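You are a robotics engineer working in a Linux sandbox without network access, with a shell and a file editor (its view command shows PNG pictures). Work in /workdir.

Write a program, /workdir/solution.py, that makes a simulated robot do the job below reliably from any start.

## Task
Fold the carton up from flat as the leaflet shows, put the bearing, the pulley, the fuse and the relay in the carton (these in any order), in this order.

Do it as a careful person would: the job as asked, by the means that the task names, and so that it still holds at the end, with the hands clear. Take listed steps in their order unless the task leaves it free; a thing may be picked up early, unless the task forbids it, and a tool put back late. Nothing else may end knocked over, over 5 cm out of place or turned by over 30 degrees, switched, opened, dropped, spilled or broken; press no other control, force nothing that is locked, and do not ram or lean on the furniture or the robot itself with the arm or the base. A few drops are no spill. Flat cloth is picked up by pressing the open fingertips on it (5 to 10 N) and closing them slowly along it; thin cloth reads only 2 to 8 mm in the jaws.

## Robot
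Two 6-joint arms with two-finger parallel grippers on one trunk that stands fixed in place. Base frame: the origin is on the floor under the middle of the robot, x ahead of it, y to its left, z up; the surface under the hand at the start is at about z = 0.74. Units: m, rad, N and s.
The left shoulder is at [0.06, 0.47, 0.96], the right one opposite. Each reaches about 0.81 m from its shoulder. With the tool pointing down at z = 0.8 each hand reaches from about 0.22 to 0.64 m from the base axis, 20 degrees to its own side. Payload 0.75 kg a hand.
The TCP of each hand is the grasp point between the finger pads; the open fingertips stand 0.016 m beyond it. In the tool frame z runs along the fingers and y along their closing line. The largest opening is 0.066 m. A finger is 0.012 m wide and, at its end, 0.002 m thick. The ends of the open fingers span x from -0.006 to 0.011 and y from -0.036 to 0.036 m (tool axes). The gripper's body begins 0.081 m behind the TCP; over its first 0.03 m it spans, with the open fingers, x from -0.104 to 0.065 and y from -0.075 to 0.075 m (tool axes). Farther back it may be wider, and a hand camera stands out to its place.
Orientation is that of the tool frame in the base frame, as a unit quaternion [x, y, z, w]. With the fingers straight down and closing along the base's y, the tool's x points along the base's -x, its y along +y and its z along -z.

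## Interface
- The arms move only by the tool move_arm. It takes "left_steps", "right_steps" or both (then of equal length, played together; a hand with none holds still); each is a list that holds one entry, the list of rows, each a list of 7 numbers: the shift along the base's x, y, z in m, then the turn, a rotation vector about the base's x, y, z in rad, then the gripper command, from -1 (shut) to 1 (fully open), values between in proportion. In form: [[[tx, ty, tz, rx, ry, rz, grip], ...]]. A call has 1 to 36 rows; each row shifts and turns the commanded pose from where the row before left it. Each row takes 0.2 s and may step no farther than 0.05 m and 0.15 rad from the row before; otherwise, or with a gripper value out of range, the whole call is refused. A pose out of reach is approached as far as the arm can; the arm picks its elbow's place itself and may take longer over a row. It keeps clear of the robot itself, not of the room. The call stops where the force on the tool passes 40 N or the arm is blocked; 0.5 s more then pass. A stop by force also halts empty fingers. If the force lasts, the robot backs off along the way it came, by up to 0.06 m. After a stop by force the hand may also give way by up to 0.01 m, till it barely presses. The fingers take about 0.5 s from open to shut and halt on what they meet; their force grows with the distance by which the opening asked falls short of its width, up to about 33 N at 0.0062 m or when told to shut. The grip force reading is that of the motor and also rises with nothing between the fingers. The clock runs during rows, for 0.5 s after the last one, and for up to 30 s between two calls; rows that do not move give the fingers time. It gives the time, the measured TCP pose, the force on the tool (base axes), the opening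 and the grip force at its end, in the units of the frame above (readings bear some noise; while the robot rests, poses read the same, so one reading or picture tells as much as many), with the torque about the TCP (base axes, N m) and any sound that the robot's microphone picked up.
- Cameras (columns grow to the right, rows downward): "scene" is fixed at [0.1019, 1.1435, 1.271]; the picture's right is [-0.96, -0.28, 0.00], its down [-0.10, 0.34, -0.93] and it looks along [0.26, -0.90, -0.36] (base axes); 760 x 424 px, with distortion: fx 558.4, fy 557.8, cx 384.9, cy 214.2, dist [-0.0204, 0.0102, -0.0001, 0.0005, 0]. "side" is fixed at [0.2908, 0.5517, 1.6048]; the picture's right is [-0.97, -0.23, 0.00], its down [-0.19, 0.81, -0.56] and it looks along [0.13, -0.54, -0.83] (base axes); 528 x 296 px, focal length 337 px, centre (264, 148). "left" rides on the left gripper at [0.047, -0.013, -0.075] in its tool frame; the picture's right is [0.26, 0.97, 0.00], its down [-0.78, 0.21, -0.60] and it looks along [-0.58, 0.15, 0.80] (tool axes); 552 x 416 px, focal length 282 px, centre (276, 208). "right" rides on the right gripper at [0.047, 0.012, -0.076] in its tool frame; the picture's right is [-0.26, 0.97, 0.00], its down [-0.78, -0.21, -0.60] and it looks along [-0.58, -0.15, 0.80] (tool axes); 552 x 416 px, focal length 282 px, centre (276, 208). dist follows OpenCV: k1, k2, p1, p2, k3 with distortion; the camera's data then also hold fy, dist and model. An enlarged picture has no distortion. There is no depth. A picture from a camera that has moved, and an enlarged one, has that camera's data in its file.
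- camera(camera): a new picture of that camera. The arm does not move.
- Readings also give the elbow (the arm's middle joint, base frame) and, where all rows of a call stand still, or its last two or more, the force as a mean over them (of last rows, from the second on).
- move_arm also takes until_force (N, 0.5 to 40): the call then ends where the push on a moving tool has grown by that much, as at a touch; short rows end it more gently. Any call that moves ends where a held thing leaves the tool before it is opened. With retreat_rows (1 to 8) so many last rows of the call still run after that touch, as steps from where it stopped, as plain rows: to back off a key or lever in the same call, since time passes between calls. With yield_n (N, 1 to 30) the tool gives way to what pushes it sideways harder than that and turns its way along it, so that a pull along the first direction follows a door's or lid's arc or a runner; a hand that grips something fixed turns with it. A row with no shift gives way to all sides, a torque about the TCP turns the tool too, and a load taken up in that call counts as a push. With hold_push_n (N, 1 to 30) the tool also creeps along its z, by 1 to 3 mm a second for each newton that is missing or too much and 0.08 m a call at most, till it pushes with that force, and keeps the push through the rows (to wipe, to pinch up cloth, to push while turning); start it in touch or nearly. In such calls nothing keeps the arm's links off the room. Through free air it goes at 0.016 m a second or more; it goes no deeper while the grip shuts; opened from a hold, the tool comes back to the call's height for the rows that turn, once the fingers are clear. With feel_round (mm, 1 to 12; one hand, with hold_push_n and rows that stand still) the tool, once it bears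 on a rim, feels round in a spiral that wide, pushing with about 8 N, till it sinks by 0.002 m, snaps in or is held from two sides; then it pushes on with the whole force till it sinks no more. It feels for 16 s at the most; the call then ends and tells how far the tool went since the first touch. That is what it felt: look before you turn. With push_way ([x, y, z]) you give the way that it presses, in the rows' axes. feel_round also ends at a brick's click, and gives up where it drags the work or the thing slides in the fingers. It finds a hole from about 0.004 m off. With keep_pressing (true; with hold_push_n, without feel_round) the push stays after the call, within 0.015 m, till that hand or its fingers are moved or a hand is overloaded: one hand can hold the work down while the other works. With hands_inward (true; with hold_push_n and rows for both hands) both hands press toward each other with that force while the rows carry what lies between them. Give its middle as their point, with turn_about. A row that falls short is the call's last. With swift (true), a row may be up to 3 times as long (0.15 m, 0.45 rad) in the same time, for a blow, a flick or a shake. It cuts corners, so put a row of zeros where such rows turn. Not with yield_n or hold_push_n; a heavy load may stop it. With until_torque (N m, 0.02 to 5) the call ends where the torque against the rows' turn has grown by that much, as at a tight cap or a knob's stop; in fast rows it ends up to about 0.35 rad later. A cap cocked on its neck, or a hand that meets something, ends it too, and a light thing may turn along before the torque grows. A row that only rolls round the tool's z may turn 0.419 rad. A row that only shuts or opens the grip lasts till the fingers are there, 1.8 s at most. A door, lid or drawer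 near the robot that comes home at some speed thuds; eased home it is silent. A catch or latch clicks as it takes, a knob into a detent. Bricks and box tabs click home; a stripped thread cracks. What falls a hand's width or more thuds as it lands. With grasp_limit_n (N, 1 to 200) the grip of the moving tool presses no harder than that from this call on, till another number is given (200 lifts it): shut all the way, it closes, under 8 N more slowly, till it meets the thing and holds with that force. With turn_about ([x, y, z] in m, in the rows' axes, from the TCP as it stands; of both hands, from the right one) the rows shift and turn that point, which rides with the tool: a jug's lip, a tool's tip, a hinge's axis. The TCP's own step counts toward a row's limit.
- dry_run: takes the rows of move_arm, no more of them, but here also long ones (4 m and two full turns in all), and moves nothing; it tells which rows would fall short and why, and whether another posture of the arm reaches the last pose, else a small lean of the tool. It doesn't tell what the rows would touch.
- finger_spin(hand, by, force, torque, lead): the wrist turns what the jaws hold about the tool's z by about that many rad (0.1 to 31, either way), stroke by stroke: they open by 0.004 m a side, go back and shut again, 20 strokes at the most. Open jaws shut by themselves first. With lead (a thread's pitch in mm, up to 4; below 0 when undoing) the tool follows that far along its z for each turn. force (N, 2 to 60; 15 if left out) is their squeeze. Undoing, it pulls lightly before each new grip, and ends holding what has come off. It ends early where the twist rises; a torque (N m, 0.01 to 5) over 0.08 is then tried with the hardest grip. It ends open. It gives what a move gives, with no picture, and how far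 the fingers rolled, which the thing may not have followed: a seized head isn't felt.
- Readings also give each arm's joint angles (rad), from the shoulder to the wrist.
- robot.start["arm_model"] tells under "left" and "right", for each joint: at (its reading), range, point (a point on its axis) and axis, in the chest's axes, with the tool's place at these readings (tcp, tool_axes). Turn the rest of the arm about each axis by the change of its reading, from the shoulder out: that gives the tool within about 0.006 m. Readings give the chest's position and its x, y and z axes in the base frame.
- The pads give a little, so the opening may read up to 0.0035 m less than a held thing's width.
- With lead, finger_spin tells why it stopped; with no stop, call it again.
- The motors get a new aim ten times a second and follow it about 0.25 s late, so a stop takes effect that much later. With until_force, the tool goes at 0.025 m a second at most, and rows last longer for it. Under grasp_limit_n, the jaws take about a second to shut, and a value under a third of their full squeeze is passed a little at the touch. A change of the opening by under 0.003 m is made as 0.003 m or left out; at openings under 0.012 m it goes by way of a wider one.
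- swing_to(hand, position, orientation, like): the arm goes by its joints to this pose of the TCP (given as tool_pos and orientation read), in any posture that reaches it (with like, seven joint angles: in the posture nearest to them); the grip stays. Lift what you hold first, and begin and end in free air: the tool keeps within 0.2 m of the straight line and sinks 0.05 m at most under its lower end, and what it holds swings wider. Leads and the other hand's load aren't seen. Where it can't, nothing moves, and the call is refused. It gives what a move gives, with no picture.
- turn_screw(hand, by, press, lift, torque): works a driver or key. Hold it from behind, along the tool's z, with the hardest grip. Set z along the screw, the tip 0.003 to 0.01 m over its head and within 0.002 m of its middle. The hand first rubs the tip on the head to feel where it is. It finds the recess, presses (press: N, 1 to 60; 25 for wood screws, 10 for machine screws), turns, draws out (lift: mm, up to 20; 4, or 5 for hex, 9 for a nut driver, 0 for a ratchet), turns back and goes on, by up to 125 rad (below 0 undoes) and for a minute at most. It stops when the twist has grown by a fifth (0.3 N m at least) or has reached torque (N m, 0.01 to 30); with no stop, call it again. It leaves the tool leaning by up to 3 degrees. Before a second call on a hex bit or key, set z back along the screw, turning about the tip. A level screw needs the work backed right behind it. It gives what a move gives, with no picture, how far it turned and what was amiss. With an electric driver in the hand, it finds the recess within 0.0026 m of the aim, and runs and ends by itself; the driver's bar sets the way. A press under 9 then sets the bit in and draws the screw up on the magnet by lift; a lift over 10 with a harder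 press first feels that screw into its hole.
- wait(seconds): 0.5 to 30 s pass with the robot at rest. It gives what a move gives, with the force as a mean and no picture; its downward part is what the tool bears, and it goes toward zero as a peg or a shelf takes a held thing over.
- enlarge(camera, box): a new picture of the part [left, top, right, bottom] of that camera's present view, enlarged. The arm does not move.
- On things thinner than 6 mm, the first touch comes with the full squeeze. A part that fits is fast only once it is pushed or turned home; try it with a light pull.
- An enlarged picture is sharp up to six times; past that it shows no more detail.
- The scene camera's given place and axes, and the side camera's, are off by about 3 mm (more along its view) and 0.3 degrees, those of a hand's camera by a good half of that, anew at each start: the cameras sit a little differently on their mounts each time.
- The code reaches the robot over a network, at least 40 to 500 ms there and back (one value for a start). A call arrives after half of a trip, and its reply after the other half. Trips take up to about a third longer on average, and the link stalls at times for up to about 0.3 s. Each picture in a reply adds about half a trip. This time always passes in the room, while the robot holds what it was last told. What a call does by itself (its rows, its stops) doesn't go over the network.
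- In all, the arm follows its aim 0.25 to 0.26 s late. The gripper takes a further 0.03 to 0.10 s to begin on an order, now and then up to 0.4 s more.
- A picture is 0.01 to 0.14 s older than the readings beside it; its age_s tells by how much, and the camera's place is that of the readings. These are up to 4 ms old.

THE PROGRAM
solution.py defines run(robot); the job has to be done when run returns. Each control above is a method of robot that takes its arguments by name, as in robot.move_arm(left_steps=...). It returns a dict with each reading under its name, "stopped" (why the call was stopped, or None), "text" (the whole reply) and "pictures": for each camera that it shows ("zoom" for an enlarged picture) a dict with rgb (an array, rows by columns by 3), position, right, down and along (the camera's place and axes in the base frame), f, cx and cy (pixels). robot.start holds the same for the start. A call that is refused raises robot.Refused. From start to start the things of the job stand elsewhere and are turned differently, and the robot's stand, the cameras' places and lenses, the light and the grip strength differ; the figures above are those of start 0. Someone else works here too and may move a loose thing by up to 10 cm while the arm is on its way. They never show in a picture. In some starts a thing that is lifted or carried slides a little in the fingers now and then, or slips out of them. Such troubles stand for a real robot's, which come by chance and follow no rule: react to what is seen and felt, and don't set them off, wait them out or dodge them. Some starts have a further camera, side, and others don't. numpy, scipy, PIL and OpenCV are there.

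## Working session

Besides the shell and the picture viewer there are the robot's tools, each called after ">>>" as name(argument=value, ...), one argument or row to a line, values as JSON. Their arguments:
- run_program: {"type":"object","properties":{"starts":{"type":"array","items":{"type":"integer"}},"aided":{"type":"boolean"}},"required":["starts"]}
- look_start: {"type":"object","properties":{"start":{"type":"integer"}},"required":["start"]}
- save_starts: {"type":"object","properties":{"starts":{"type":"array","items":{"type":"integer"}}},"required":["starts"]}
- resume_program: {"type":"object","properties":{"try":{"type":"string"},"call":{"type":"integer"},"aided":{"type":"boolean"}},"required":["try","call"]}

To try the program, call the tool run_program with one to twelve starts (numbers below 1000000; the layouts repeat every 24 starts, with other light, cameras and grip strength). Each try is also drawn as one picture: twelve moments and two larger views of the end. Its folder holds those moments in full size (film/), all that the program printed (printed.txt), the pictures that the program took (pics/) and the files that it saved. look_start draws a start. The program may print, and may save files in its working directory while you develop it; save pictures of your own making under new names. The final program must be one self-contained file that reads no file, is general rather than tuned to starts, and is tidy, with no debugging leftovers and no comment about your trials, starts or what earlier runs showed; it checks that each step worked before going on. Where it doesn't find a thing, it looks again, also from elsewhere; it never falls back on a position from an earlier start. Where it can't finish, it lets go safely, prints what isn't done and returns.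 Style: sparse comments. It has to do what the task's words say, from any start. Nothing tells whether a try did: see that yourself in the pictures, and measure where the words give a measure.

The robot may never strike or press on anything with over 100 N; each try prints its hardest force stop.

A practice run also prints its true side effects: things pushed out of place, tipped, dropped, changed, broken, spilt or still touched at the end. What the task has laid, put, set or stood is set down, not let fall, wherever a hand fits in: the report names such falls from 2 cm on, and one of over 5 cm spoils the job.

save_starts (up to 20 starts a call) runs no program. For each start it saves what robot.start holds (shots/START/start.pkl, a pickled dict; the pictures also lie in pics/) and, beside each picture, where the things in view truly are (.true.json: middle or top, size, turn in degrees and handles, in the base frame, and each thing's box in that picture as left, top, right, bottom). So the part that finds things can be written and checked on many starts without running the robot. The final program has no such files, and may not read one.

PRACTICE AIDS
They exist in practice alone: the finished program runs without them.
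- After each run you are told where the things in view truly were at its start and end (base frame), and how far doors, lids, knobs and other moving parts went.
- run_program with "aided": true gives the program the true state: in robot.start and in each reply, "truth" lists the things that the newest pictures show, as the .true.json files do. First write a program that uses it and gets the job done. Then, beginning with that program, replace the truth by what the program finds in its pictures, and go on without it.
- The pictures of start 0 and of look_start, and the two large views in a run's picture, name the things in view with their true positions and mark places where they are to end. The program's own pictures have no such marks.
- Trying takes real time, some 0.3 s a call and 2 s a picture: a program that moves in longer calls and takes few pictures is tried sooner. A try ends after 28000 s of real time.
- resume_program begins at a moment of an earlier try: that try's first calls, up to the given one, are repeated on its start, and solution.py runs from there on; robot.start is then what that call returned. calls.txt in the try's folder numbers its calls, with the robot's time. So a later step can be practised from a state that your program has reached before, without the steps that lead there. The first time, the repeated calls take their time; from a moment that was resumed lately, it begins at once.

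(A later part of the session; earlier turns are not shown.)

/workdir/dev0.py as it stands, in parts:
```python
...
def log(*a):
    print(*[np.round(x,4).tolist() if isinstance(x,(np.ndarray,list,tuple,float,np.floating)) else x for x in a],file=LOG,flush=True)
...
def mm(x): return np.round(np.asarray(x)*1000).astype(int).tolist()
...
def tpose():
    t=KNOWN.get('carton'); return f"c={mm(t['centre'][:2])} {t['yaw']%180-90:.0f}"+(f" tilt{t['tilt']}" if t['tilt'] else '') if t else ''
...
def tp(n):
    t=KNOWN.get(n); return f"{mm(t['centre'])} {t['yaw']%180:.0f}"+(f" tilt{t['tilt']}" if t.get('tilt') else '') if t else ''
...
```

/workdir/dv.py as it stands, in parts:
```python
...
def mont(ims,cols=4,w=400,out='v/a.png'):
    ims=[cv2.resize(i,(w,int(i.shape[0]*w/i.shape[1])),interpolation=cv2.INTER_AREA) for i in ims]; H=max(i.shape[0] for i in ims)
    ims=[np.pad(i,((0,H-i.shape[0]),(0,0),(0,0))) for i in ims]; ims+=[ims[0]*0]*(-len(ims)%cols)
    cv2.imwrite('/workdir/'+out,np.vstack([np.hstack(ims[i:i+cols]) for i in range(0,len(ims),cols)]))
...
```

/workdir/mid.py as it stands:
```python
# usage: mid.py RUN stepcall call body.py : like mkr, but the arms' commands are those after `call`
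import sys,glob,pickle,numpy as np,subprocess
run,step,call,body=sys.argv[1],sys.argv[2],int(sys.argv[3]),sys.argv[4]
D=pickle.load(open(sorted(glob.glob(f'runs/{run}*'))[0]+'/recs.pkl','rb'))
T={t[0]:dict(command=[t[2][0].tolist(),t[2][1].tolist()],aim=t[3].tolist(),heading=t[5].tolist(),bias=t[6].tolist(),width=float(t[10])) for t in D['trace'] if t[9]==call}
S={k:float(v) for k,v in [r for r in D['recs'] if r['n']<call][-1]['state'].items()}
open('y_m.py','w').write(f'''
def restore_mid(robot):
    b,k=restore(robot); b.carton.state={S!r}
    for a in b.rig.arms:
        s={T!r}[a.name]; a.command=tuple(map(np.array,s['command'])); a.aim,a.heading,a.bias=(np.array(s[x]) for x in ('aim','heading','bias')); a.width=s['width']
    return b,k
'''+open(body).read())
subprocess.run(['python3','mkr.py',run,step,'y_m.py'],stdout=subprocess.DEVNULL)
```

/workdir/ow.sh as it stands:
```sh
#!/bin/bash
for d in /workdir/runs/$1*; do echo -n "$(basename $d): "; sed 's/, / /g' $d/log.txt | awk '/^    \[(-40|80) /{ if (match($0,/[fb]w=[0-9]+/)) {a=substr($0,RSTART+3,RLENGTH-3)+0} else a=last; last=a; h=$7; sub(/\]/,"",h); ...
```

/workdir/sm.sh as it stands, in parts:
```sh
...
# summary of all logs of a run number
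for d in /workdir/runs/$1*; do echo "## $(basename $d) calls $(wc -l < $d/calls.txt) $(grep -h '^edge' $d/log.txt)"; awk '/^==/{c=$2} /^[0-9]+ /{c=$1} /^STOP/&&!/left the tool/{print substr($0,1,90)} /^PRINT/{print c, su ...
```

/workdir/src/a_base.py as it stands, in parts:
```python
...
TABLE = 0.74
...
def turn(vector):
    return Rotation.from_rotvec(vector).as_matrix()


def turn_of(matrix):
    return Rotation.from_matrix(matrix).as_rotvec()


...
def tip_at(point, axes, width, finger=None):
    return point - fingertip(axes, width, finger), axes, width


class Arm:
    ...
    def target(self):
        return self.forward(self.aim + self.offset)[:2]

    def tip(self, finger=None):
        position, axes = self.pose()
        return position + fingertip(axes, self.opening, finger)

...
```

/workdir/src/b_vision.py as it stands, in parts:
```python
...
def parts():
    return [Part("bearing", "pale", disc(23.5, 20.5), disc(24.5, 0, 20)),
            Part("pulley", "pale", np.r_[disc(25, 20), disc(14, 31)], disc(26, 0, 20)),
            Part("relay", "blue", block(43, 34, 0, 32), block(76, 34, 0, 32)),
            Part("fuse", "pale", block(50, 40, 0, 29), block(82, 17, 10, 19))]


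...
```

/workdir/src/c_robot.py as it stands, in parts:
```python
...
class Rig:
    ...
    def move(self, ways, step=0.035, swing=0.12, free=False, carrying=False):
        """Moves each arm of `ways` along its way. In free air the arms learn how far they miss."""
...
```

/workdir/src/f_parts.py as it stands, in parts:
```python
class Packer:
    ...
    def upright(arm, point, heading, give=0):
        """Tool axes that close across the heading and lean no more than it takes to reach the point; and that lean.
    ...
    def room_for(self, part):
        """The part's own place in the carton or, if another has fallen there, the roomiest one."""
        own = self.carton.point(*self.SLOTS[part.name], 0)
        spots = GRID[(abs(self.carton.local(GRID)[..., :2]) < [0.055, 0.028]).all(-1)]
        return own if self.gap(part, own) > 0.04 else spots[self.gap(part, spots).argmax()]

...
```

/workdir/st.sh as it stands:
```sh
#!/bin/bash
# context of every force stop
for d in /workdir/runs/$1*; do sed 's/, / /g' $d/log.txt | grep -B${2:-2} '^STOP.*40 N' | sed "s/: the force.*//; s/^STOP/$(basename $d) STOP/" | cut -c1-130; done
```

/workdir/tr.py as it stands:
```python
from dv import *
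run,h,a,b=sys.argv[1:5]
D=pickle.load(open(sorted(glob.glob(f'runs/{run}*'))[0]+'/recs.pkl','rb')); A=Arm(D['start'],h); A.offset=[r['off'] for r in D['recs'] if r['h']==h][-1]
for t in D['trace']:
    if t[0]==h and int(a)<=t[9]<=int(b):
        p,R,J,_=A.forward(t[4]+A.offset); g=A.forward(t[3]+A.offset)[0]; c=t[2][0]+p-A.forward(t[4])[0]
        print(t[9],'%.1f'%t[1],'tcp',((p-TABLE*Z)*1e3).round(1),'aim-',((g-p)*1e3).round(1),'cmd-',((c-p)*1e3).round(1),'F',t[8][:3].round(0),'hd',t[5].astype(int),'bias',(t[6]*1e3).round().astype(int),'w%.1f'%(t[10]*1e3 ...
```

```bash
cd /workdir; sed -n '/put the bearing/,$p' runs/065_start126/log.txt | cut -c1-150; sed -n '/move the pulley/,/move the relay/p' runs/065_start131/log.txt | cut -c1-150;  for s in 125 128 133; do ./st.sh 065_start$s 3 | cut -c1-150; done; ./ow.sh 065 | sed 's/([^)]*)//g'
```

```text
== 359 put the bearing in the carton
362 confirm bearing [630, 304] 0 | [630, 309, 750] 70
365 pick bearing tip [633, 304, 7] lean 6 w46.3 [-8, 2, 5]
367 look r [394, 4] 1.2 z-0.2 q0.93 n192 | c=[396, 3] 1 
373 down [355, 59, 9] local [-56, -38] w46.2 [1, 0, 13]
377 inside bearing [356, 60] | [357, 67, 753] 87
== 377 put the pulley in the carton
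379 confirm pulley [524, 423] 0 | [523, 428, 755] 12
382 pick pulley tip [524, 425, 8] lean 0 w47.7 [3, 0, 5]
384 look r [395, 7] 1.8 z-0.2 q0.83 n209 | c=[397, 8] 2 
390 down [422, 64, 10] local [-56, 29] w47.7 [-6, 7, 13]
394 inside pulley [416, 68] | [425, 72, 758] 19
== 394 put the relay in the carton
397 confirm relay [425, -425] 75 | [429, -415, 756] 77
400 pick relay tip [424, -424, 5] lean 0 w33.0 [1, 0, 2]
402 look l [397, 8] 2.9 z-0.2 q0.94 n302 | c=[399, 12] 3 
406 down [412, 21, 69] local [-12, 16] w33.5 [-9, -13, 37]
411 inside relay [412, 28] | [421, 43, 760] 7 tilt90
== 411 put the fuse in the carton
414 confirm fuse [328, -445] 114 | [331, -444, 754] 114
417 pick fuse tip [327, -444, 6] lean 0 w39.3 [-4, -2, 9]
419 look l [384, 120] 11.4 z-0.0 q0.78 n267 | c=[386, 124] 12 
423 down [382, 177, 34] local [-57, 9] w39.4 [-4, -9, 14]
428 inside fuse [400, 192] | [388, 148, 766] 163 tilt90
== 428 put the bearing in the carton
430 inside bearing [400, 136] | [336, 173, 753] 97
== 430 put the pulley in the carton
432 inside pulley [336, 168] | [408, 197, 758] 27
== 432 put the relay in the carton
434 inside relay [416, 36] | [421, 43, 760] 7 tilt90
== 434 put the fuse in the carton
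436 inside fuse [396, 192] | [388, 148, 766] 163 tilt90
PRINT The carton is folded and holds all four parts.
== 27 move the pulley aside
29 confirm pulley [499, 308] 0 | [501, 310, 755] 110
32 pick pulley tip [498, 309, 4] lean 0 w48.4 [1, -1, 4]
39 down [562, 423, 4] local [-460, 128] w48.4 [-2, 0, 15]
STOP 40 stopped in row 2 (left hand): the force on the tool passed its limit at 40 N (the readings are from after the stop); the commanded pose is now
PRINT Trying to move the pulley aside: stopped in row 2 (left hand): the force on the tool passed its limit at 40 N (the readings are from after the s
45 confirm pulley [562, 423] 0 | [566, 424, 755] 111
== 45 move the relay aside
    [80 86 48] at [83 90 51] w46 [16 -4 -3] 18 bw=78
    [80 71 50] at [82 71 50] w46 [11 -2 -4] 22 bw=98
    [80 59 47] at [82 64 49] w47 [11 -2 -2] 19 bw=107
065_start125 STOP 172 stopped in row 2 (right hand)
    [80 86 48] at [81 85 47] w46 [17 -6 -3] 16 bw=81
    [80 71 50] at [81 70 48] w46 [16 -6 -7] 21 bw=100
    [80 59 47] at [82 62 46] w46 [15 -5 -6] 17 bw=110
065_start128 STOP 190 stopped in row 2 (right hand)
    [80 86 48] at [80 86 51] w46 [16 -5 -3] 19 bw=81
    [80 71 50] at [79 69 51] w46 [14 -6 -4] 21 bw=100 rbe=9
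    [80 59 47] at [80 61 50] w47 [12 -5 -4] 22 bw=110 rbe=8
065_start133 STOP 175 stopped in row 2 (right hand)
065_start120: 147 152 160 -> 88 | 148 158 -> 86 | 
065_start121: 147 153 160 -> 89 | 148 159 -> 88 | 
065_start122: 148 156 161 -> 90 | 147 159 -> 88 | 
065_start123: 148 154 161 -> 90 | 149 160 -> 89 | 
065_start125: 147 155 160 -> 88 | 146 151 158 -> 88 | 
065_start126: 146 154 160 -> 88 | 147 157 -> 86 | 
065_start127: 146 153 160 -> 88 | 147 157 -> 86 | 
065_start128: 146 153 160 -> 86 | 146 150 158 -> 86 | 
065_start129: 145 151 160 -> 89 | 148 159 -> 89 | 
065_start130: 145 150 160 -> 86 | 149 160 -> 87 | 
065_start131: 146 153 160 -> 87 | 148 159 -> 86 | 
065_start133: 146 152 160 -> 89 | 146 152 159 -> 89 | 
```

View /workdir/runs/065_start126/film.png

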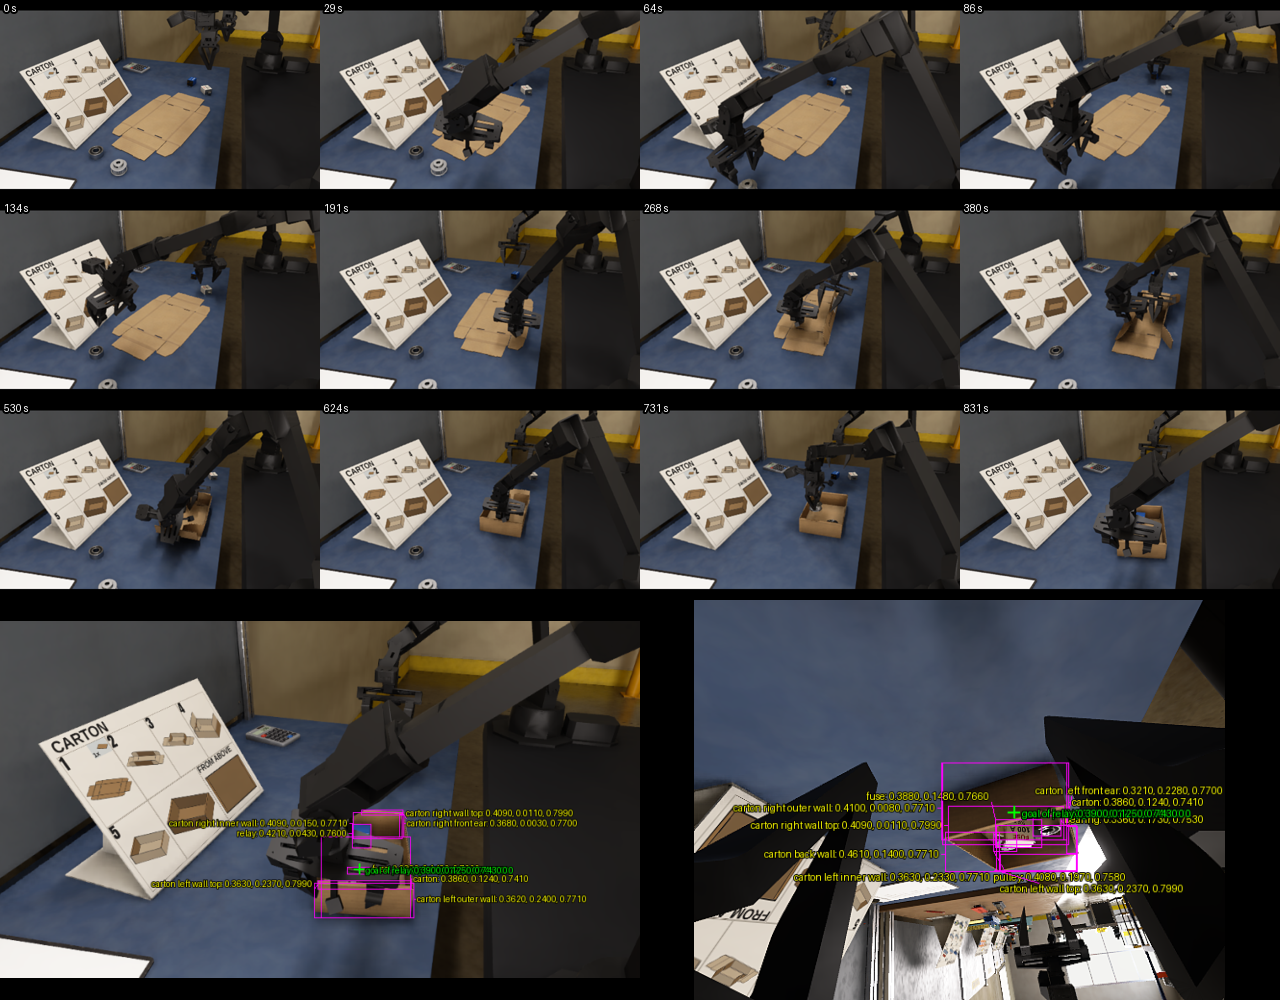

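```bash
cd /workdir; sed -n 398,410p runs/065_start126/calls.txt; python3 tr.py 065_start126 right 398 408 | cut -c1-170; cat > y3.py <<'EOF'
def run(robot):
    b,k=restore_mid(robot); rig=b.rig; arm=rig.right; arm.width=0
    def shot(n):
        for cam in 'scene','left':
            r=robot.camera(camera=cam); KNOWN.update({t['name']:t for t in r.get('truth',[])})
            cv2.imwrite(f'my_{n}_{cam}.png',r['pictures'][cam]['rgb'][...,::-1])
        log(n,mm(arm.tip()-TABLE*Z),tpose(),tp('relay'),'w%.1f'%(arm.opening*1e3))
    shot(0)
    point=k.room_for(k.parts[2])+0.01*Z; axes=k.upright(arm,point,b.carton.v)[0]; position=tip_at(point,axes,0)[0]
    p0,a0=arm.target(); p1=np.r_[position[:2],p0[2]]; tw=turn_of(axes@a0.T)
    for i,t in enumerate((0.35,0.55,0.7,0.85,1)):
        rig.move({arm:[(p0+t*(p1-p0),turn(t*tw)@a0,None)]},0.03); shot(i+1)
EOF
python3 mid.py 065_start126 394 403 y3.py
```

```text
398 753.3 s move_arm
399 755.1 s move_arm
400 757.1 s move_arm
401 758.7 s move_arm
402 759.0 s camera
403 761.0 s move_arm
404 765.1 s move_arm
405 766.9 s move_arm
406 767.9 s move_arm
407 770.2 s move_arm
408 771.2 s move_arm
409 775.2 s move_arm
410 777.8 s move_arm
398 753.3 tcp [ 426.1 -420.8   68.1] aim- [-0.6 -0.9 -0.1] cmd- [ 1.  -2.4  1. ] F [2. 0. 3.] hd [ 1  1  1 -1 -1 -1] bias [-6  0  1  1 -2 -8] w66.0
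399 755.1 tcp [ 425.5 -420.2   21.7] aim- [-0.1 -1.5  1.3] cmd- [ 1.3 -2.9  2.3] F [-2. -0.  2.] hd [ 1  1  1 -1 -1 -1] bias [-6  0  1  1 -2 -7] w66.0
400 757.1 tcp [ 425.  -421.3   21.1] aim- [ 0.5 -0.4  1.9] cmd- [ 1.9 -2.   2.9] F [1. 0. 2.] hd [ 1  1  1 -1 -1 -1] bias [-6  0  1  1 -2 -7] w33.0
401 758.7 tcp [ 425.  -421.3   21. ] aim- [ 0.5 -0.4  2. ] cmd- [ 1.9 -2.   3. ] F [1. 0. 3.] hd [ 1  1  1 -1 -1 -1] bias [-6  0  1  1 -2 -7] w33.0
403 761.0 tcp [ 424.8 -421.4   99.9] aim- [ 0.6 -0.3  0.1] cmd- [ 7.9 -1.1 12.2] F [-1.  0. -7.] hd [ 1 -1 -1 -1  1 -1] bias [-6  0  1  1 -2 -7] w34.2
404 765.1 tcp [402.1   6.2 100.2] aim- [-2.6 -0.5 -0.2] cmd- [1.8 1.1 7.4] F [-11. -15.   2.] hd [ 1  1 -1 -1  1  1] bias [-6  0  1  1 -2 -7] w33.0
405 766.9 tcp [412.6  19.3  90.1] aim- [-13.  -13.6 -52. ] cmd- [ -9.4 -12.8 -47.8] F [-4. -6. 37.] hd [ 1  1  1 -1 -1  1] bias [-5 -1  3  1 -3 -8] w34.5
406 767.9 tcp [413.4  19.4  84.7] aim- [-13.8 -13.7 -50.6] cmd- [-11.3 -14.5 -50.7] F [ -9. -13.  37.] hd [ 1  1  1 -1 -1  1] bias [-5 -1  3  1 -3 -8] w33.5
407 770.2 tcp [413.5  18.4 123.9] aim- [-13.9 -12.7 -39.3] cmd- [-10.5 -12.2 -35.1] F [-0.  0. -6.] hd [ 1  1  1 -1 -1  1] bias [-5 -1  3  1 -3 -8] w44.4
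408 771.2 tcp [418.1  24.8 162.4] aim- [-18.5 -19.2 -62.4] cmd- [-12.2 -14.7 -33.9] F [ 1.  2. -6.] hd [ 1 -1 -1 -1  1  1] bias [-5 -1  3  1 -3 -8] w44.4
```

>>> resume_program(
  try="065_start126",
  call=403,
  aided=true,
)

```text
start 126: the program ran to its end; ended at 774 s after 17 calls; force stops 0; side effects: ot relay is still touched; picture: runs/066_start126/film.png
truly, at the start (base frame, m): carton middle [0.473, 0.042, 0.741], turned -106.0 degrees; bearing middle [0.63, 0.309, 0.75], turned 70.0 degrees; carton inside top [0.477, 0.041, 0.743], turned -106.0 degrees; pulley middle [0.53, 0.348, 0.755], turned -167.0 degrees; fuse middle [0.344, -0.254, 0.754], turned -55.0 degrees; relay middle [0.432, -0.324, 0.756], turned 77.0 degrees; carton front wall middle [0.371, 0.071, 0.741], turned to 0.0 degrees (shut 90.0, open 0.0); carton left front ear middle [0.413, 0.214, 0.741], turned to 0.0 degrees (shut 90.0, open 0.0); carton right front ear middle [0.332, -0.074, 0.741], turned to 0.0 degrees (shut 90.0, open 0.0); carton right wall top middle [0.424, -0.131, 0.741], turned to 0.0 degrees (shut 90.0, open 0.0); carton right outer wall middle [0.433, -0.1, 0.741], turned to 0.0 degrees (shut 90.0, open 0.0); carton right inner wall middle [0.415, -0.162, 0.741], turned to 0.0 degrees (shut 90.0, open 0.0); carton left outer wall middle [0.513, 0.184, 0.741], turned to 0.0 degrees (shut 90.0, open 0.0); carton left wall top middle [0.522, 0.215, 0.741], turned to 0.0 degrees (shut 90.0, open 0.0); carton left inner wall middle [0.531, 0.246, 0.741], turned to 0.0 degrees (shut 90.0, open 0.0); carton right back ear middle [0.533, -0.13, 0.741], turned to 0.0 degrees (shut 90.0, open 0.0)
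truly, at the end (base frame, m): carton middle [0.384, 0.138, 0.741], turned -78.0 degrees; bearing middle [0.335, 0.188, 0.753], turned 97.0 degrees; carton inside top [0.388, 0.138, 0.743], turned -78.0 degrees; pulley middle [0.401, 0.201, 0.758], turned -152.0 degrees; fuse middle [0.331, -0.444, 0.754], turned -66.0 degrees; relay middle [0.411, 0.004, 0.816], turned 2.0 degrees; carton right wall top middle [0.408, 0.025, 0.799], turned to 92.1 degrees (shut 90.0, open 0.0); carton right outer wall middle [0.408, 0.022, 0.771], turned to 89.5 degrees (shut 90.0, open 0.0); carton right inner wall middle [0.407, 0.029, 0.771], turned to 87.2 degrees (shut 90.0, open 0.0); carton right front ear middle [0.366, 0.016, 0.77], turned to 89.6 degrees (shut 90.0, open 0.0); carton right back ear middle [0.449, 0.034, 0.77], turned to 89.6 degrees (shut 90.0, open 0.0); carton left wall top middle [0.36, 0.25, 0.799], turned to 90.6 degrees (shut 90.0, open 0.0); carton left back ear middle [0.401, 0.259, 0.77], turned to 89.6 degrees (shut 90.0, open 0.0); carton left outer wall middle [0.359, 0.254, 0.771], turned to 89.5 degrees (shut 90.0, open 0.0); carton left inner wall middle [0.361, 0.247, 0.771], turned to 88.7 degrees (shut 90.0, open 0.0); carton left front ear middle [0.319, 0.242, 0.77], turned to 89.6 degrees (shut 90.0, open 0.0)
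truly, parts that move: carton front wall turns from 90 (shut) to 0 (open) degrees: 0 at the start, -0.1 to 160.4 on the way, 89.3 at the end; carton left front ear turns from 90 (shut) to 0 (open) degrees: 0 at the start, -75.5 to 90.1 on the way, 89.6 at the end; carton right front ear turns from 90 (shut) to 0 (open) degrees: 0 at the start, -75.5 to 90 on the way, 89.6 at the end; carton right wall top turns from 90 (shut) to 0 (open) degrees: 0 at the start, -0.3 to 98.4 on the way, 92.1 at the end; carton right outer wall turns from 90 (shut) to 0 (open) degrees: 0 at the start, -2.4 to 90.5 on the way, 89.5 at the end; carton right inner wall turns from 90 (shut) to 0 (open) degrees: 0 at the start, 0 to 110.9 on the way, 87.2 at the end; carton left outer wall turns from 90 (shut) to 0 (open) degrees: 0 at the start, -0.1 to 90.5 on the way, 89.5 at the end; carton left wall top turns from 90 (shut) to 0 (open) degrees: 0 at the start, 0 to 98 on the way, 90.6 at the end
```

```bash
cd /workdir; cat runs/066_start126/log.txt; python3 - <<'EOF'
from dv import *
ims=[cv2.imread(f'/workdir/runs/066_start126/my_{n}_scene.png')[40:330,260:600] for n in range(6)]
mont(ims,3,420)
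EOF
```

```text
0 [424, -424, 84] c=[399, 12] 3 [429, -415, 817] 75 tilt8 w34.2
1 [412, -273, 83] c=[399, 12] 3 [420, -265, 816] 50 tilt8 w33.0
2 [406, -187, 83] c=[399, 12] 3 [415, -180, 817] 35 tilt7 w33.0
3 [405, -125, 82] c=[399, 20] 4 [416, -120, 815] 24 tilt7 w33.0
4 [403, -62, 82] c=[392, 79] 8 [413, -58, 816] 13 tilt7 w33.0
5 [401, 3, 83] c=[384, 138] 12 [411, 4, 816] 2 tilt7 w33.0
```

View /workdir/v/a.png

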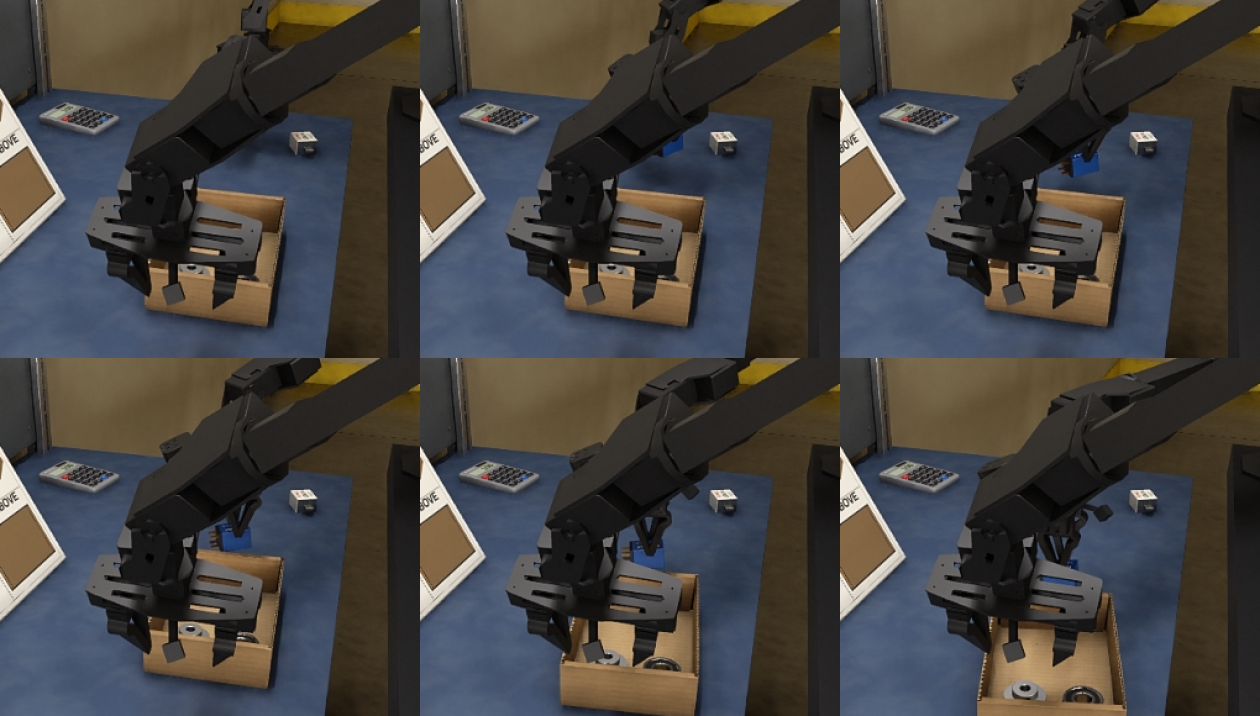

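```bash
cd /workdir; python3 tr.py 065_start131 left 36 41 | cut -c1-120; for p in "125 172" "128 190" "133 175"; do set -- $p; python3 tr.py 065_start$1 right $(($2-2)) $2 | cut -c1-105;  python3 tr.py 065_start$1 left $(($2-1)) $2 | cut -c1-105; done; for s in 120 121 122 123 126 127 129 130 131; do grep "^    \[80, \(71\|59\|49\|42\)," runs/065_start$s/log.txt | sed 's/.*w4[0-9] //' | tr '\n' '|'; echo; done
```

```text
36 52.1 tcp [567.1 422.   24.5] aim- [ 3.7 -3.1  6.6] cmd- [ 3.5 -1.   6.5] F [ 1. -1.  3.] hd [-1  1  1 -1 -1 -1] bias 
37 52.9 tcp [565.7 422.   20.1] aim- [ 5.1 -3.1 10.9] cmd- [ 1.2 -0.7  4.3] F [-4.  1.  6.] hd [-1  1  1 -1 -1 -1] bias 
38 53.7 tcp [565.8 422.   19.9] aim- [ 5.  -3.  11.1] cmd- [-2.8 -0.4 -1.9] F [-2.  1. 12.] hd [-1  1  1 -1 -1 -1] bias 
39 54.5 tcp [565.7 422.2  19.8] aim- [ 5.1 -3.2 11.2] cmd- [-4.5 -0.4 -5.1] F [-2. -0. 15.] hd [-1  1  1 -1 -1 -1] bias 
40 55.4 tcp [564.1 421.8  17.1] aim- [ 6.7 -2.8  2.7] cmd- [10.3 -1.4  9.3] F [-7.  1. -0.] hd [-1  1  1 -1 -1 -1] bias 
41 57.1 tcp [564.9 422.1  46.9] aim- [ 0.2 -0.5  0.1] cmd- [10.9  0.5 26.2] F [ 2. -1. -6.] hd [-1 -1 -1 -1  1 -1] bias 
170 286.1 tcp [357.4  32.6  21.2] aim- [-1.  -3.6 -0.1] cmd- [16.1 -9.7 -2.2] F [-11. -11.  16.] hd [ 1  
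171 287.2 tcp [357.4  32.8  21.5] aim- [-1.  -3.8 -0.4] cmd- [14.9 -9.4 -2.7] F [-7. -7. 17.] hd [ 1  1 -
172 288.6 tcp [357.3  33.2  21.8] aim- [-0.9 -4.2 -0.7] cmd- [12.8 -8.9 -3.4] F [2. 3. 0.] hd [ 1  1 -1  
171 287.2 tcp [435.7  90.4  69.6] aim- [-3.6 -2.5 -2.3] cmd- [-21.  -18.8  11. ] F [11. -2. -2.] hd [ 1 -
172 288.6 tcp [425.7  88.8  60.1] aim- [-3.4 -0.8  1.9] cmd- [-23.9 -13.4  -2.9] F [1. 1. 1.] hd [ 1  1  
188 279.7 tcp [346.2  32.4  20.2] aim- [ 0.5 -3.4 -0. ] cmd- [14.8 -9.6 -4.2] F [-9. -9. 17.] hd [ 1  1 -
189 280.6 tcp [346.3  32.6  20.7] aim- [ 0.4 -3.6 -0.5] cmd- [13.4 -9.2 -4.9] F [-4. -3. 17.] hd [ 1  1 -
190 281.9 tcp [346.7  33.5  21.1] aim- [-0.1 -4.4 -1. ] cmd- [10.7 -9.1 -5.8] F [ 3.  3. -0.] hd [ 1  1 -
189 280.6 tcp [425.9  89.5  68.2] aim- [-1.6 -2.   0.8] cmd- [-13.  -17.   16.4] F [15. -5. -6.] hd [ 1 -
190 281.9 tcp [418.1  91.4  62.5] aim- [-3.7 -3.6  1.2] cmd- [-17.2 -14.7   0.6] F [ 2. -0. -2.] hd [ 1  
173 338.4 tcp [357.3  31.6  19.2] aim- [-1.2 -1.5  0.3] cmd- [14.3 -9.4 -4.3] F [-10. -10.  17.] hd [ 1  
174 339.7 tcp [357.5  31.7  19.7] aim- [-1.4 -1.6 -0.2] cmd- [12.9 -9.1 -5. ] F [-10. -10.  17.] hd [ 1  
175 341.2 tcp [357.9  32.4  19.6] aim- [-1.9 -2.3 -0.1] cmd- [10.4 -9.  -5.3] F [ 2.  1. -1.] hd [ 1  1 -
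174 339.7 tcp [433.2  88.7  70.6] aim- [-0.7 -0.7 -2.8] cmd- [-14.4 -12.9  11. ] F [12. -5. -4.] hd [ 1 -
175 341.2 tcp [425.2  88.9  60.3] aim- [-2.5 -0.8  2.3] cmd- [-18.   -8.4  -2.1] F [ 1. -1. -1.] hd [ 1  
[16, -5, -7] 18 bw=101|[16, -6, -6] 22 bw=112 rbe=8|[5, 1, 5] 16 bw=130 rbe=0|[15, -9, 1] 16 bw=136 lbe=-3 rbe=-3|
[17, -6, -7] 21 bw=102 rbe=8|[16, -5, -4] 22 bw=111|[5, 2, 5] 18 bw=131 rbe=0|[14, -6, 4] 16 bw=137 lbe=-4 rbe=-4|
[15, -6, -4] 15 bw=99|[15, -5, -2] 17 bw=108 rbe=8|[2, 2, 5] 17 bw=133 rbe=0|[14, -9, 3] 16 bw=136 lbe=-3 rbe=-3|
[14, -3, -2] 24 bw=100|[14, -4, -4] 21 bw=111|[5, 0, 6] 18 bw=135 rbe=0|[14, -8, 4] 17 bw=138 lbe=-5 rbe=-5|
[16, -6, -3] 19 bw=100|[12, -4, -1] 18 bw=108 rbe=8|[4, 1, 6] 19 bw=134 rbe=0|[15, -11, 2] 17 bw=136 lbe=-3 rbe=-3|
[14, -6, -5] 20 bw=99|[15, -6, -5] 18 bw=110 rbe=8|[1, 2, 6] 15 bw=130 rbe=0|[10, -7, 4] 16 bw=136 lbe=-3|
[16, -6, -5] 19 bw=100|[14, -4, -1] 19 bw=110 rbe=8|[4, 1, 5] 14 bw=134 rbe=0|[14, -9, 2] 14 bw=137 lbe=-4 rbe=-4|
[15, -5, -4] 18 bw=100|[14, -5, -1] 19 bw=112|[4, 2, 6] 15 bw=134 rbe=0|[13, -8, 4] 16 bw=138 lbe=-5 rbe=-5|
[14, -4, -3] 21 bw=100|[12, -4, -3] 21 bw=111|[6, 0, 5] 14 bw=134 rbe=0|[13, -8, 2] 15 bw=138 lbe=-6 rbe=-5|
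```

```bash
cd /workdir; ls; wc -l src/*.py; cat src/f_parts.py
```

```text
__pycache__
am4.py
cal.pkl
cl.py
cl2.py
cl3.py
com.py
dev0.py
dv.py
ed.py
fit0.py
fl.sh
h1.py
h2.py
kin0.py
lg.sh
lib1.py
mid.py
mk.sh
mkr.py
mont.py
old
ow.sh
p5.py
pics
rect.py
runs
s1.py
s10.py
s11.py
s12.py
s13.py
s14.py
s2.py
s3.py
s4.py
s5.py
s6.py
s7.py
s8.py
s9.py
shots
sm.sh
solution.py
src
st.sh
start0
t1.py
t2.py
tr.py
v
x1.py
x2.py
x3.py
x4.py
x_r.py
y.py
y1.py
y2.py
y3.py
y_m.py
  210 src/a_base.py
  365 src/b_vision.py
  147 src/c_robot.py
   84 src/d_bench.py
  331 src/e_fold.py
  186 src/f_parts.py
   27 src/g_run.py
 1350 total


class Packer:
    """Finds the parts, keeps them out of the way of the folding, and sets them in the carton."""

    SLOTS = {"bearing": (-0.053, -0.033), "pulley": (-0.053, 0.033), "relay": (0.002, 0), "fuse": (0.057, 0)}
    SIGHTS = ([(0.3, 0.36), (0.44, 0.44), (0.58, 0.3)],
              [(0.22, 0.3), (0.4, 0.22), (0.36, 0.56), (0.56, 0.5), (0.68, 0.28)])

    def __init__(self, bench):
        self.bench, self.rig, self.carton = bench, bench.rig, bench.carton
        self.parts, self.table = parts(), np.zeros(GRID.shape[:2], bool)

    def nearer(self, point):
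        return self.rig.left if point[1] > 0 else self.rig.right

    def views(self, points, distance):
        axes = {arm: facing(arm.away(p), np.interp(arm.span(p), [0.4, 0.7], [0, 32])) for arm, p in points.items()}
        self.rig.travel({arm: [aimed_at(points[arm], axes[arm], distance)] for arm in points})
        return [self.rig.view(arm) for arm in points]

    def glance(self, points, distance):
        """What each hand's camera shows around its point: a list of (part, score, place, yaw)."""
        finds = []
        for view in self.views(points, distance):
            self.table |= (view.kind_at(GRID) < 0) & view.near()
            finds += [(part, *fit) for part, fit in spot_parts(view, self.parts).items()]
        return finds

    def survey(self, sights):
        finds = [find for x, y in sights
                 for find in self.glance({arm: np.array([x, -arm.side * y, TABLE]) for arm in self.rig.arms}, 0.3)]
        return sorted(finds, key=lambda find: -find[1])

    def confirm(self, part, place):
        """Looks from close by, where one part is not taken for another."""
        arm = self.nearer(place)
        self.bench.clear_for(arm)
        for _ in range(3):
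            finds = [find for find in self.glance({arm: place}, 0.21) if find[0] is part]
            if not finds:
                return False
            if norm(finds[0][2] - place) < 0.025:
                part.place, part.yaw = finds[0][2:]
                return True
            place = finds[0][2]
        return False

    def locate(self, part):
        if part.place is not None and self.confirm(part, part.place):
            return
        for sights in self.SIGHTS:
            for place in [find[2] for find in self.survey(sights) if find[0] is part][:3]:
                if self.confirm(part, place):
                    return
        raise Setback(f"the {part.name} is not to be seen")

    def explore(self):
        for part, _, place, yaw in reversed(self.survey(self.SIGHTS[0])):
            part.place, part.yaw = place, yaw
        cover = self.table.sum(1)
        self.bench.table_edge = GRID[np.argmax(cover > 0.25 * cover.max()), 0, 0]

    @staticmethod
    def upright(arm, point, heading, give=0):
        """Tool axes that close across the heading and lean no more than it takes to reach the point; and that lean.
        The heading turns toward the lean by `give` times as much, which keeps the fingers level."""
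        away, shy = arm.away(point), np.interp(point[0], [0.2, 0.28], [25, 0])
        across = np.degrees(np.arctan2(np.cross(heading, away)[2], heading @ away))
        for lean in range(0, 45, 2):
            axes = facing(turn(np.radians(np.clip(across, -give * lean, give * lean)) * Z) @ heading, 0)
            axes = turn(np.radians(lean) * np.cross(away, Z) + np.radians(shy) * Y) @ axes
            if arm.stretch(point + 0.016 * Z, axes) < np.interp(lean, [8, 24], [0.575, 0.592]):
                break
        return axes, lean + shy

    def grip(self, part):
        """The arm for the part, its pose around it, and how far it leans there."""
        arm = self.nearer(part.place)
        away, along = arm.away(part.place), np.array([cos(part.yaw), sin(part.yaw), 0])
        axes, lean = self.upright(arm, part.place, away if part.round else np.sign(along @ away) * along, 0.9)
        height = 0.007 + OPEN / 2 * abs(axes[2, 1])
        return arm, tip_at(part.place + 0.014 * Z + axes[:, 2] * (height - 0.014) / axes[2, 2], axes, OPEN), lean

    def pick(self, part):
        rig, (arm, (position, axes, _), _) = self.rig, self.grip(part)
        rig.travel({arm: [(position - 0.045 * axes[:, 2], axes, OPEN)]})
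        rig.move({arm: [(position, None, None), STAY]}, 0.012)
        rig.move({arm: [(None, None, 0)] * 5})
        if not 0.02 < arm.opening < OPEN - 0.004:
            raise Setback(f"the jaws missed the {part.name}")
        return arm, position, axes

    def set_down(self, arm, part, position, axes, height):
        """Carries the part at this height of the TCP, lowers it till it stands, and lets go."""
        rig, level = self.rig, TABLE + height
        try:
            rig.move({arm: [(np.r_[arm.target()[0][:2], level], None, None)]}, 0.02, carrying=True)
            rig.move({arm: [(np.r_[position[:2], level], axes, None), STAY]}, 0.03, free=True, carrying=True)
            rig.move({arm: [(position + 0.012 * Z, None, None)]}, 0.015, carrying=True)
            if arm.opening < 0.02:
                raise Setback(f"the {part.name} slipped out")
            rig.touch_down({arm: (position + 0.008 * Z, None, None)}, 14)
        finally:
            part.place = np.r_[arm.tip()[:2], TABLE]
        arm.relax()
        rig.move({arm: [(None, None, min(arm.opening + 0.011, OPEN))] * 4})
        rig.move({arm: [(np.r_[arm.target()[0][:2], level], None, None)]}, 0.02)

    def take_to(self, part, goal, height):
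        """Picks the part up and sets it down where goal(arm, position, axes) says; failing that, where it was."""
        arm, position, axes = self.pick(part)
        try:
            self.set_down(arm, part, *goal(arm, position, axes), height)
        except Setback:
            if arm.width == 0 and arm.opening > 0.02:
                arm.relax()
                self.set_down(arm, part, position, axes, height)
            raise

    def parking_place(self, part):
        arm, x, y = self.nearer(part.place), GRID[..., 0], GRID[..., 1]
        span = np.linalg.norm((GRID - arm.points[1])[..., :2], axis=-1)
        handy = (-arm.side * y > 0.42) & (x > 0.31) & (span < 0.53)
        for room in 0.065, 0.05, 0.04:
            free = GRID[handy & (around(self.table, room) > 0.96) & (self.gap(part) > room + 0.05)]
            if len(free):
                return free[np.linalg.norm(free - part.place, axis=1).argmin()]
        raise Setback(f"there is no room for the {part.name}")

    def park(self, part):
        shift = self.parking_place(part) - part.place
        self.take_to(part, lambda arm, position, axes: (position + shift, axes), 0.07)

    def move_aside(self, part):
        for _ in range(3):
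            self.locate(part)
            if abs(part.place[1]) > 0.37 or part.place[0] > max(0.61, self.bench.table_edge + 0.31):
                return
            self.park(part)
        raise Setback(f"the {part.name} is still in the way")

    def gap(self, part, points=GRID):
        """Distance of the points from the other parts."""
        places = [other.place for other in self.parts if other is not part and other.place is not None]
        return np.min([np.linalg.norm(points - place, axis=-1) for place in places or [NONE]], 0)

    def lies_inside(self, part):
        """Looks into the carton, if that is where the part was let go. Only its top keeps its colour there."""
        if part.place is None or norm(part.place - self.carton.point(0, 0, 0)) > 0.16:
            return False
        for arm in self.nearer(part.place), self.rig.other(self.nearer(part.place)):
            self.bench.clear_for(arm)
            view, = self.views({arm: self.carton.point(arm.side * 0.02, 0, 0)}, 0.24)
            pixels = view.project(GRID + (part.body[:, 2].max() - 0.002) * Z)
            top = view.sample(colours(view)[part.colour], pixels) > 0.3
            share = around(top, 0.02) * (self.carton.holds(GRID) & (self.gap(part) > 0.038))
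            if share.max() > 0.5:
                part.place = GRID[np.unravel_index(share.argmax(), share.shape)]
                return True
        return False

    def room_for(self, part):
        """The part's own place in the carton or, if another has fallen there, the roomiest one."""
        own = self.carton.point(*self.SLOTS[part.name], 0)
        spots = GRID[(abs(self.carton.local(GRID)[..., :2]) < [0.055, 0.028]).all(-1)]
        return own if self.gap(part, own) > 0.04 else spots[self.gap(part, spots).argmax()]

    def pack(self, part):
        def slot(arm, position, axes):
            self.bench.look([self.rig.other(arm)])
            point = self.room_for(part) + 0.01 * Z
            axes = self.upright(arm, point, self.carton.v)[0]
            return tip_at(point, axes, 0)[:2]

        for _ in range(4):
            if self.lies_inside(part):
                return
            self.locate(part)
            if self.carton.holds(part.place):
                return
            if self.grip(part)[2] > 8:
                self.park(part)
            else:
                self.take_to(part, slot, 0.1)
        raise Setback(f"the {part.name} is still outside")
```

```bash
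cd /workdir; cat src/g_run.py; cat mk.sh; cat mkr.py; cat x4.py; cat y2.py
```

```text
def do_job(bench, packer):
    """Gives the steps that are left undone."""
    folding = Folder(bench).steps()
    packing = [(f"put the {part.name} in the carton", packer.pack, part) for part in packer.parts]
    if not (bench.insist("find the blank", bench.find_blank) and bench.insist("look over the table", packer.explore)):
        return folding + packing
    for part in packer.parts:
        bench.insist(f"move the {part.name} aside", packer.move_aside, part, tries=3)
    for index, step in enumerate(folding):
        if not bench.insist(*step):
            return folding[index:] + packing
    for step in packing:
        bench.insist(*step)
    # Packing a part again only looks, if it still lies in the carton.
    return [step for step in packing if not bench.insist(*step, tries=2)]


def run(robot):
    bench = Bench(robot)
    undone = do_job(bench, Packer(bench))
    bench.withdraw()
    if undone:
        print("Not done: " + "; ".join(step[0] for step in undone) + ".")
    else:
        print("The carton is folded and holds all four parts.")
#!/bin/bash
cd /workdir; cat src/[a-z]_*.py dev0.py $1 > solution.py; python3 -m py_compile solution.py
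# usage: mkr.py RUN stepcall body.py  -> builds solution.py that restores the bench; prints the call to resume at
import sys,glob,pickle,numpy as np,subprocess,re
run,call,body=sys.argv[1],int(sys.argv[2]),sys.argv[3]
d=sorted(glob.glob(f'runs/{run}*'))[0]; D=pickle.load(open(d+'/recs.pkl','rb')); S=D['states'][call]
import zlib
if S.get('table'): S['table']=zlib.compress(S['table'])
def plain(x):
    if isinstance(x,dict): return {k:plain(v) for k,v in x.items()}
    if isinstance(x,(list,tuple)): return [plain(v) for v in x]
    if isinstance(x,np.ndarray): return x.tolist()
    if isinstance(x,np.generic): return x.item()
    return x
open('x_r.py','w').write(f'''
SAVED={plain(S)!r}
def restore(robot):
    b=Bench(robot); b.carton.state=dict(SAVED['state']); b.table_edge=SAVED['edge']
    for a,s in zip(b.rig.arms,SAVED['arms']):
        a.offset,a.mount,a.bias=(np.array(s[k]) for k in ('offset','mount','bias'))
        if 'command' in s: a.command=tuple(map(np.array,s['command'])); a.aim=np.array(s['aim']); a.heading=np.array(s['heading']); a.width=s['width']
    k=Packer(b)
    for p,(place,yaw,*_) in zip(k.parts,SAVED['parts']): p.place,p.yaw=(None if place is None else np.array(place)),yaw
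    if SAVED.get('table'):
        import zlib; k.table=np.unpackbits(np.frombuffer(zlib.decompress(SAVED['table']),np.uint8))[:k.table.size].reshape(k.table.shape)>0
    return b,k
'''+open(body).read())
subprocess.run(['./mk.sh','x_r.py'])
L=open(d+'/calls.txt').read().split('\n'); print(d); print('\n'.join(l[:90] for l in L if re.match(r'\s*(\d+)',l) and abs(int(re.match(r'\s*(\d+)',l).group(1))-call)<4))
_run=run
def run(robot):
    VERBOSE[0]=2
    wrap(Bench,'find_blank',before=lambda *a:CALLS.__setitem__(0,CALLS[0]+1))
    try: _run(robot)
    finally: save(robot)
def run(robot):
    b,k=restore(robot); VERBOSE[0]=2
    Packer.SLOTS['relay']=(0.05,0.005); Packer.SLOTS['bearing']=(-0.05,0.015)
    try:
        packing = [(f"put the {part.name} in the carton", k.pack, part) for part in k.parts]
        for s in packing: b.insist(*s)
        print([s[0] for s in packing if not b.insist(*s,tries=2)])
        b.withdraw()
    finally: save(robot)
```

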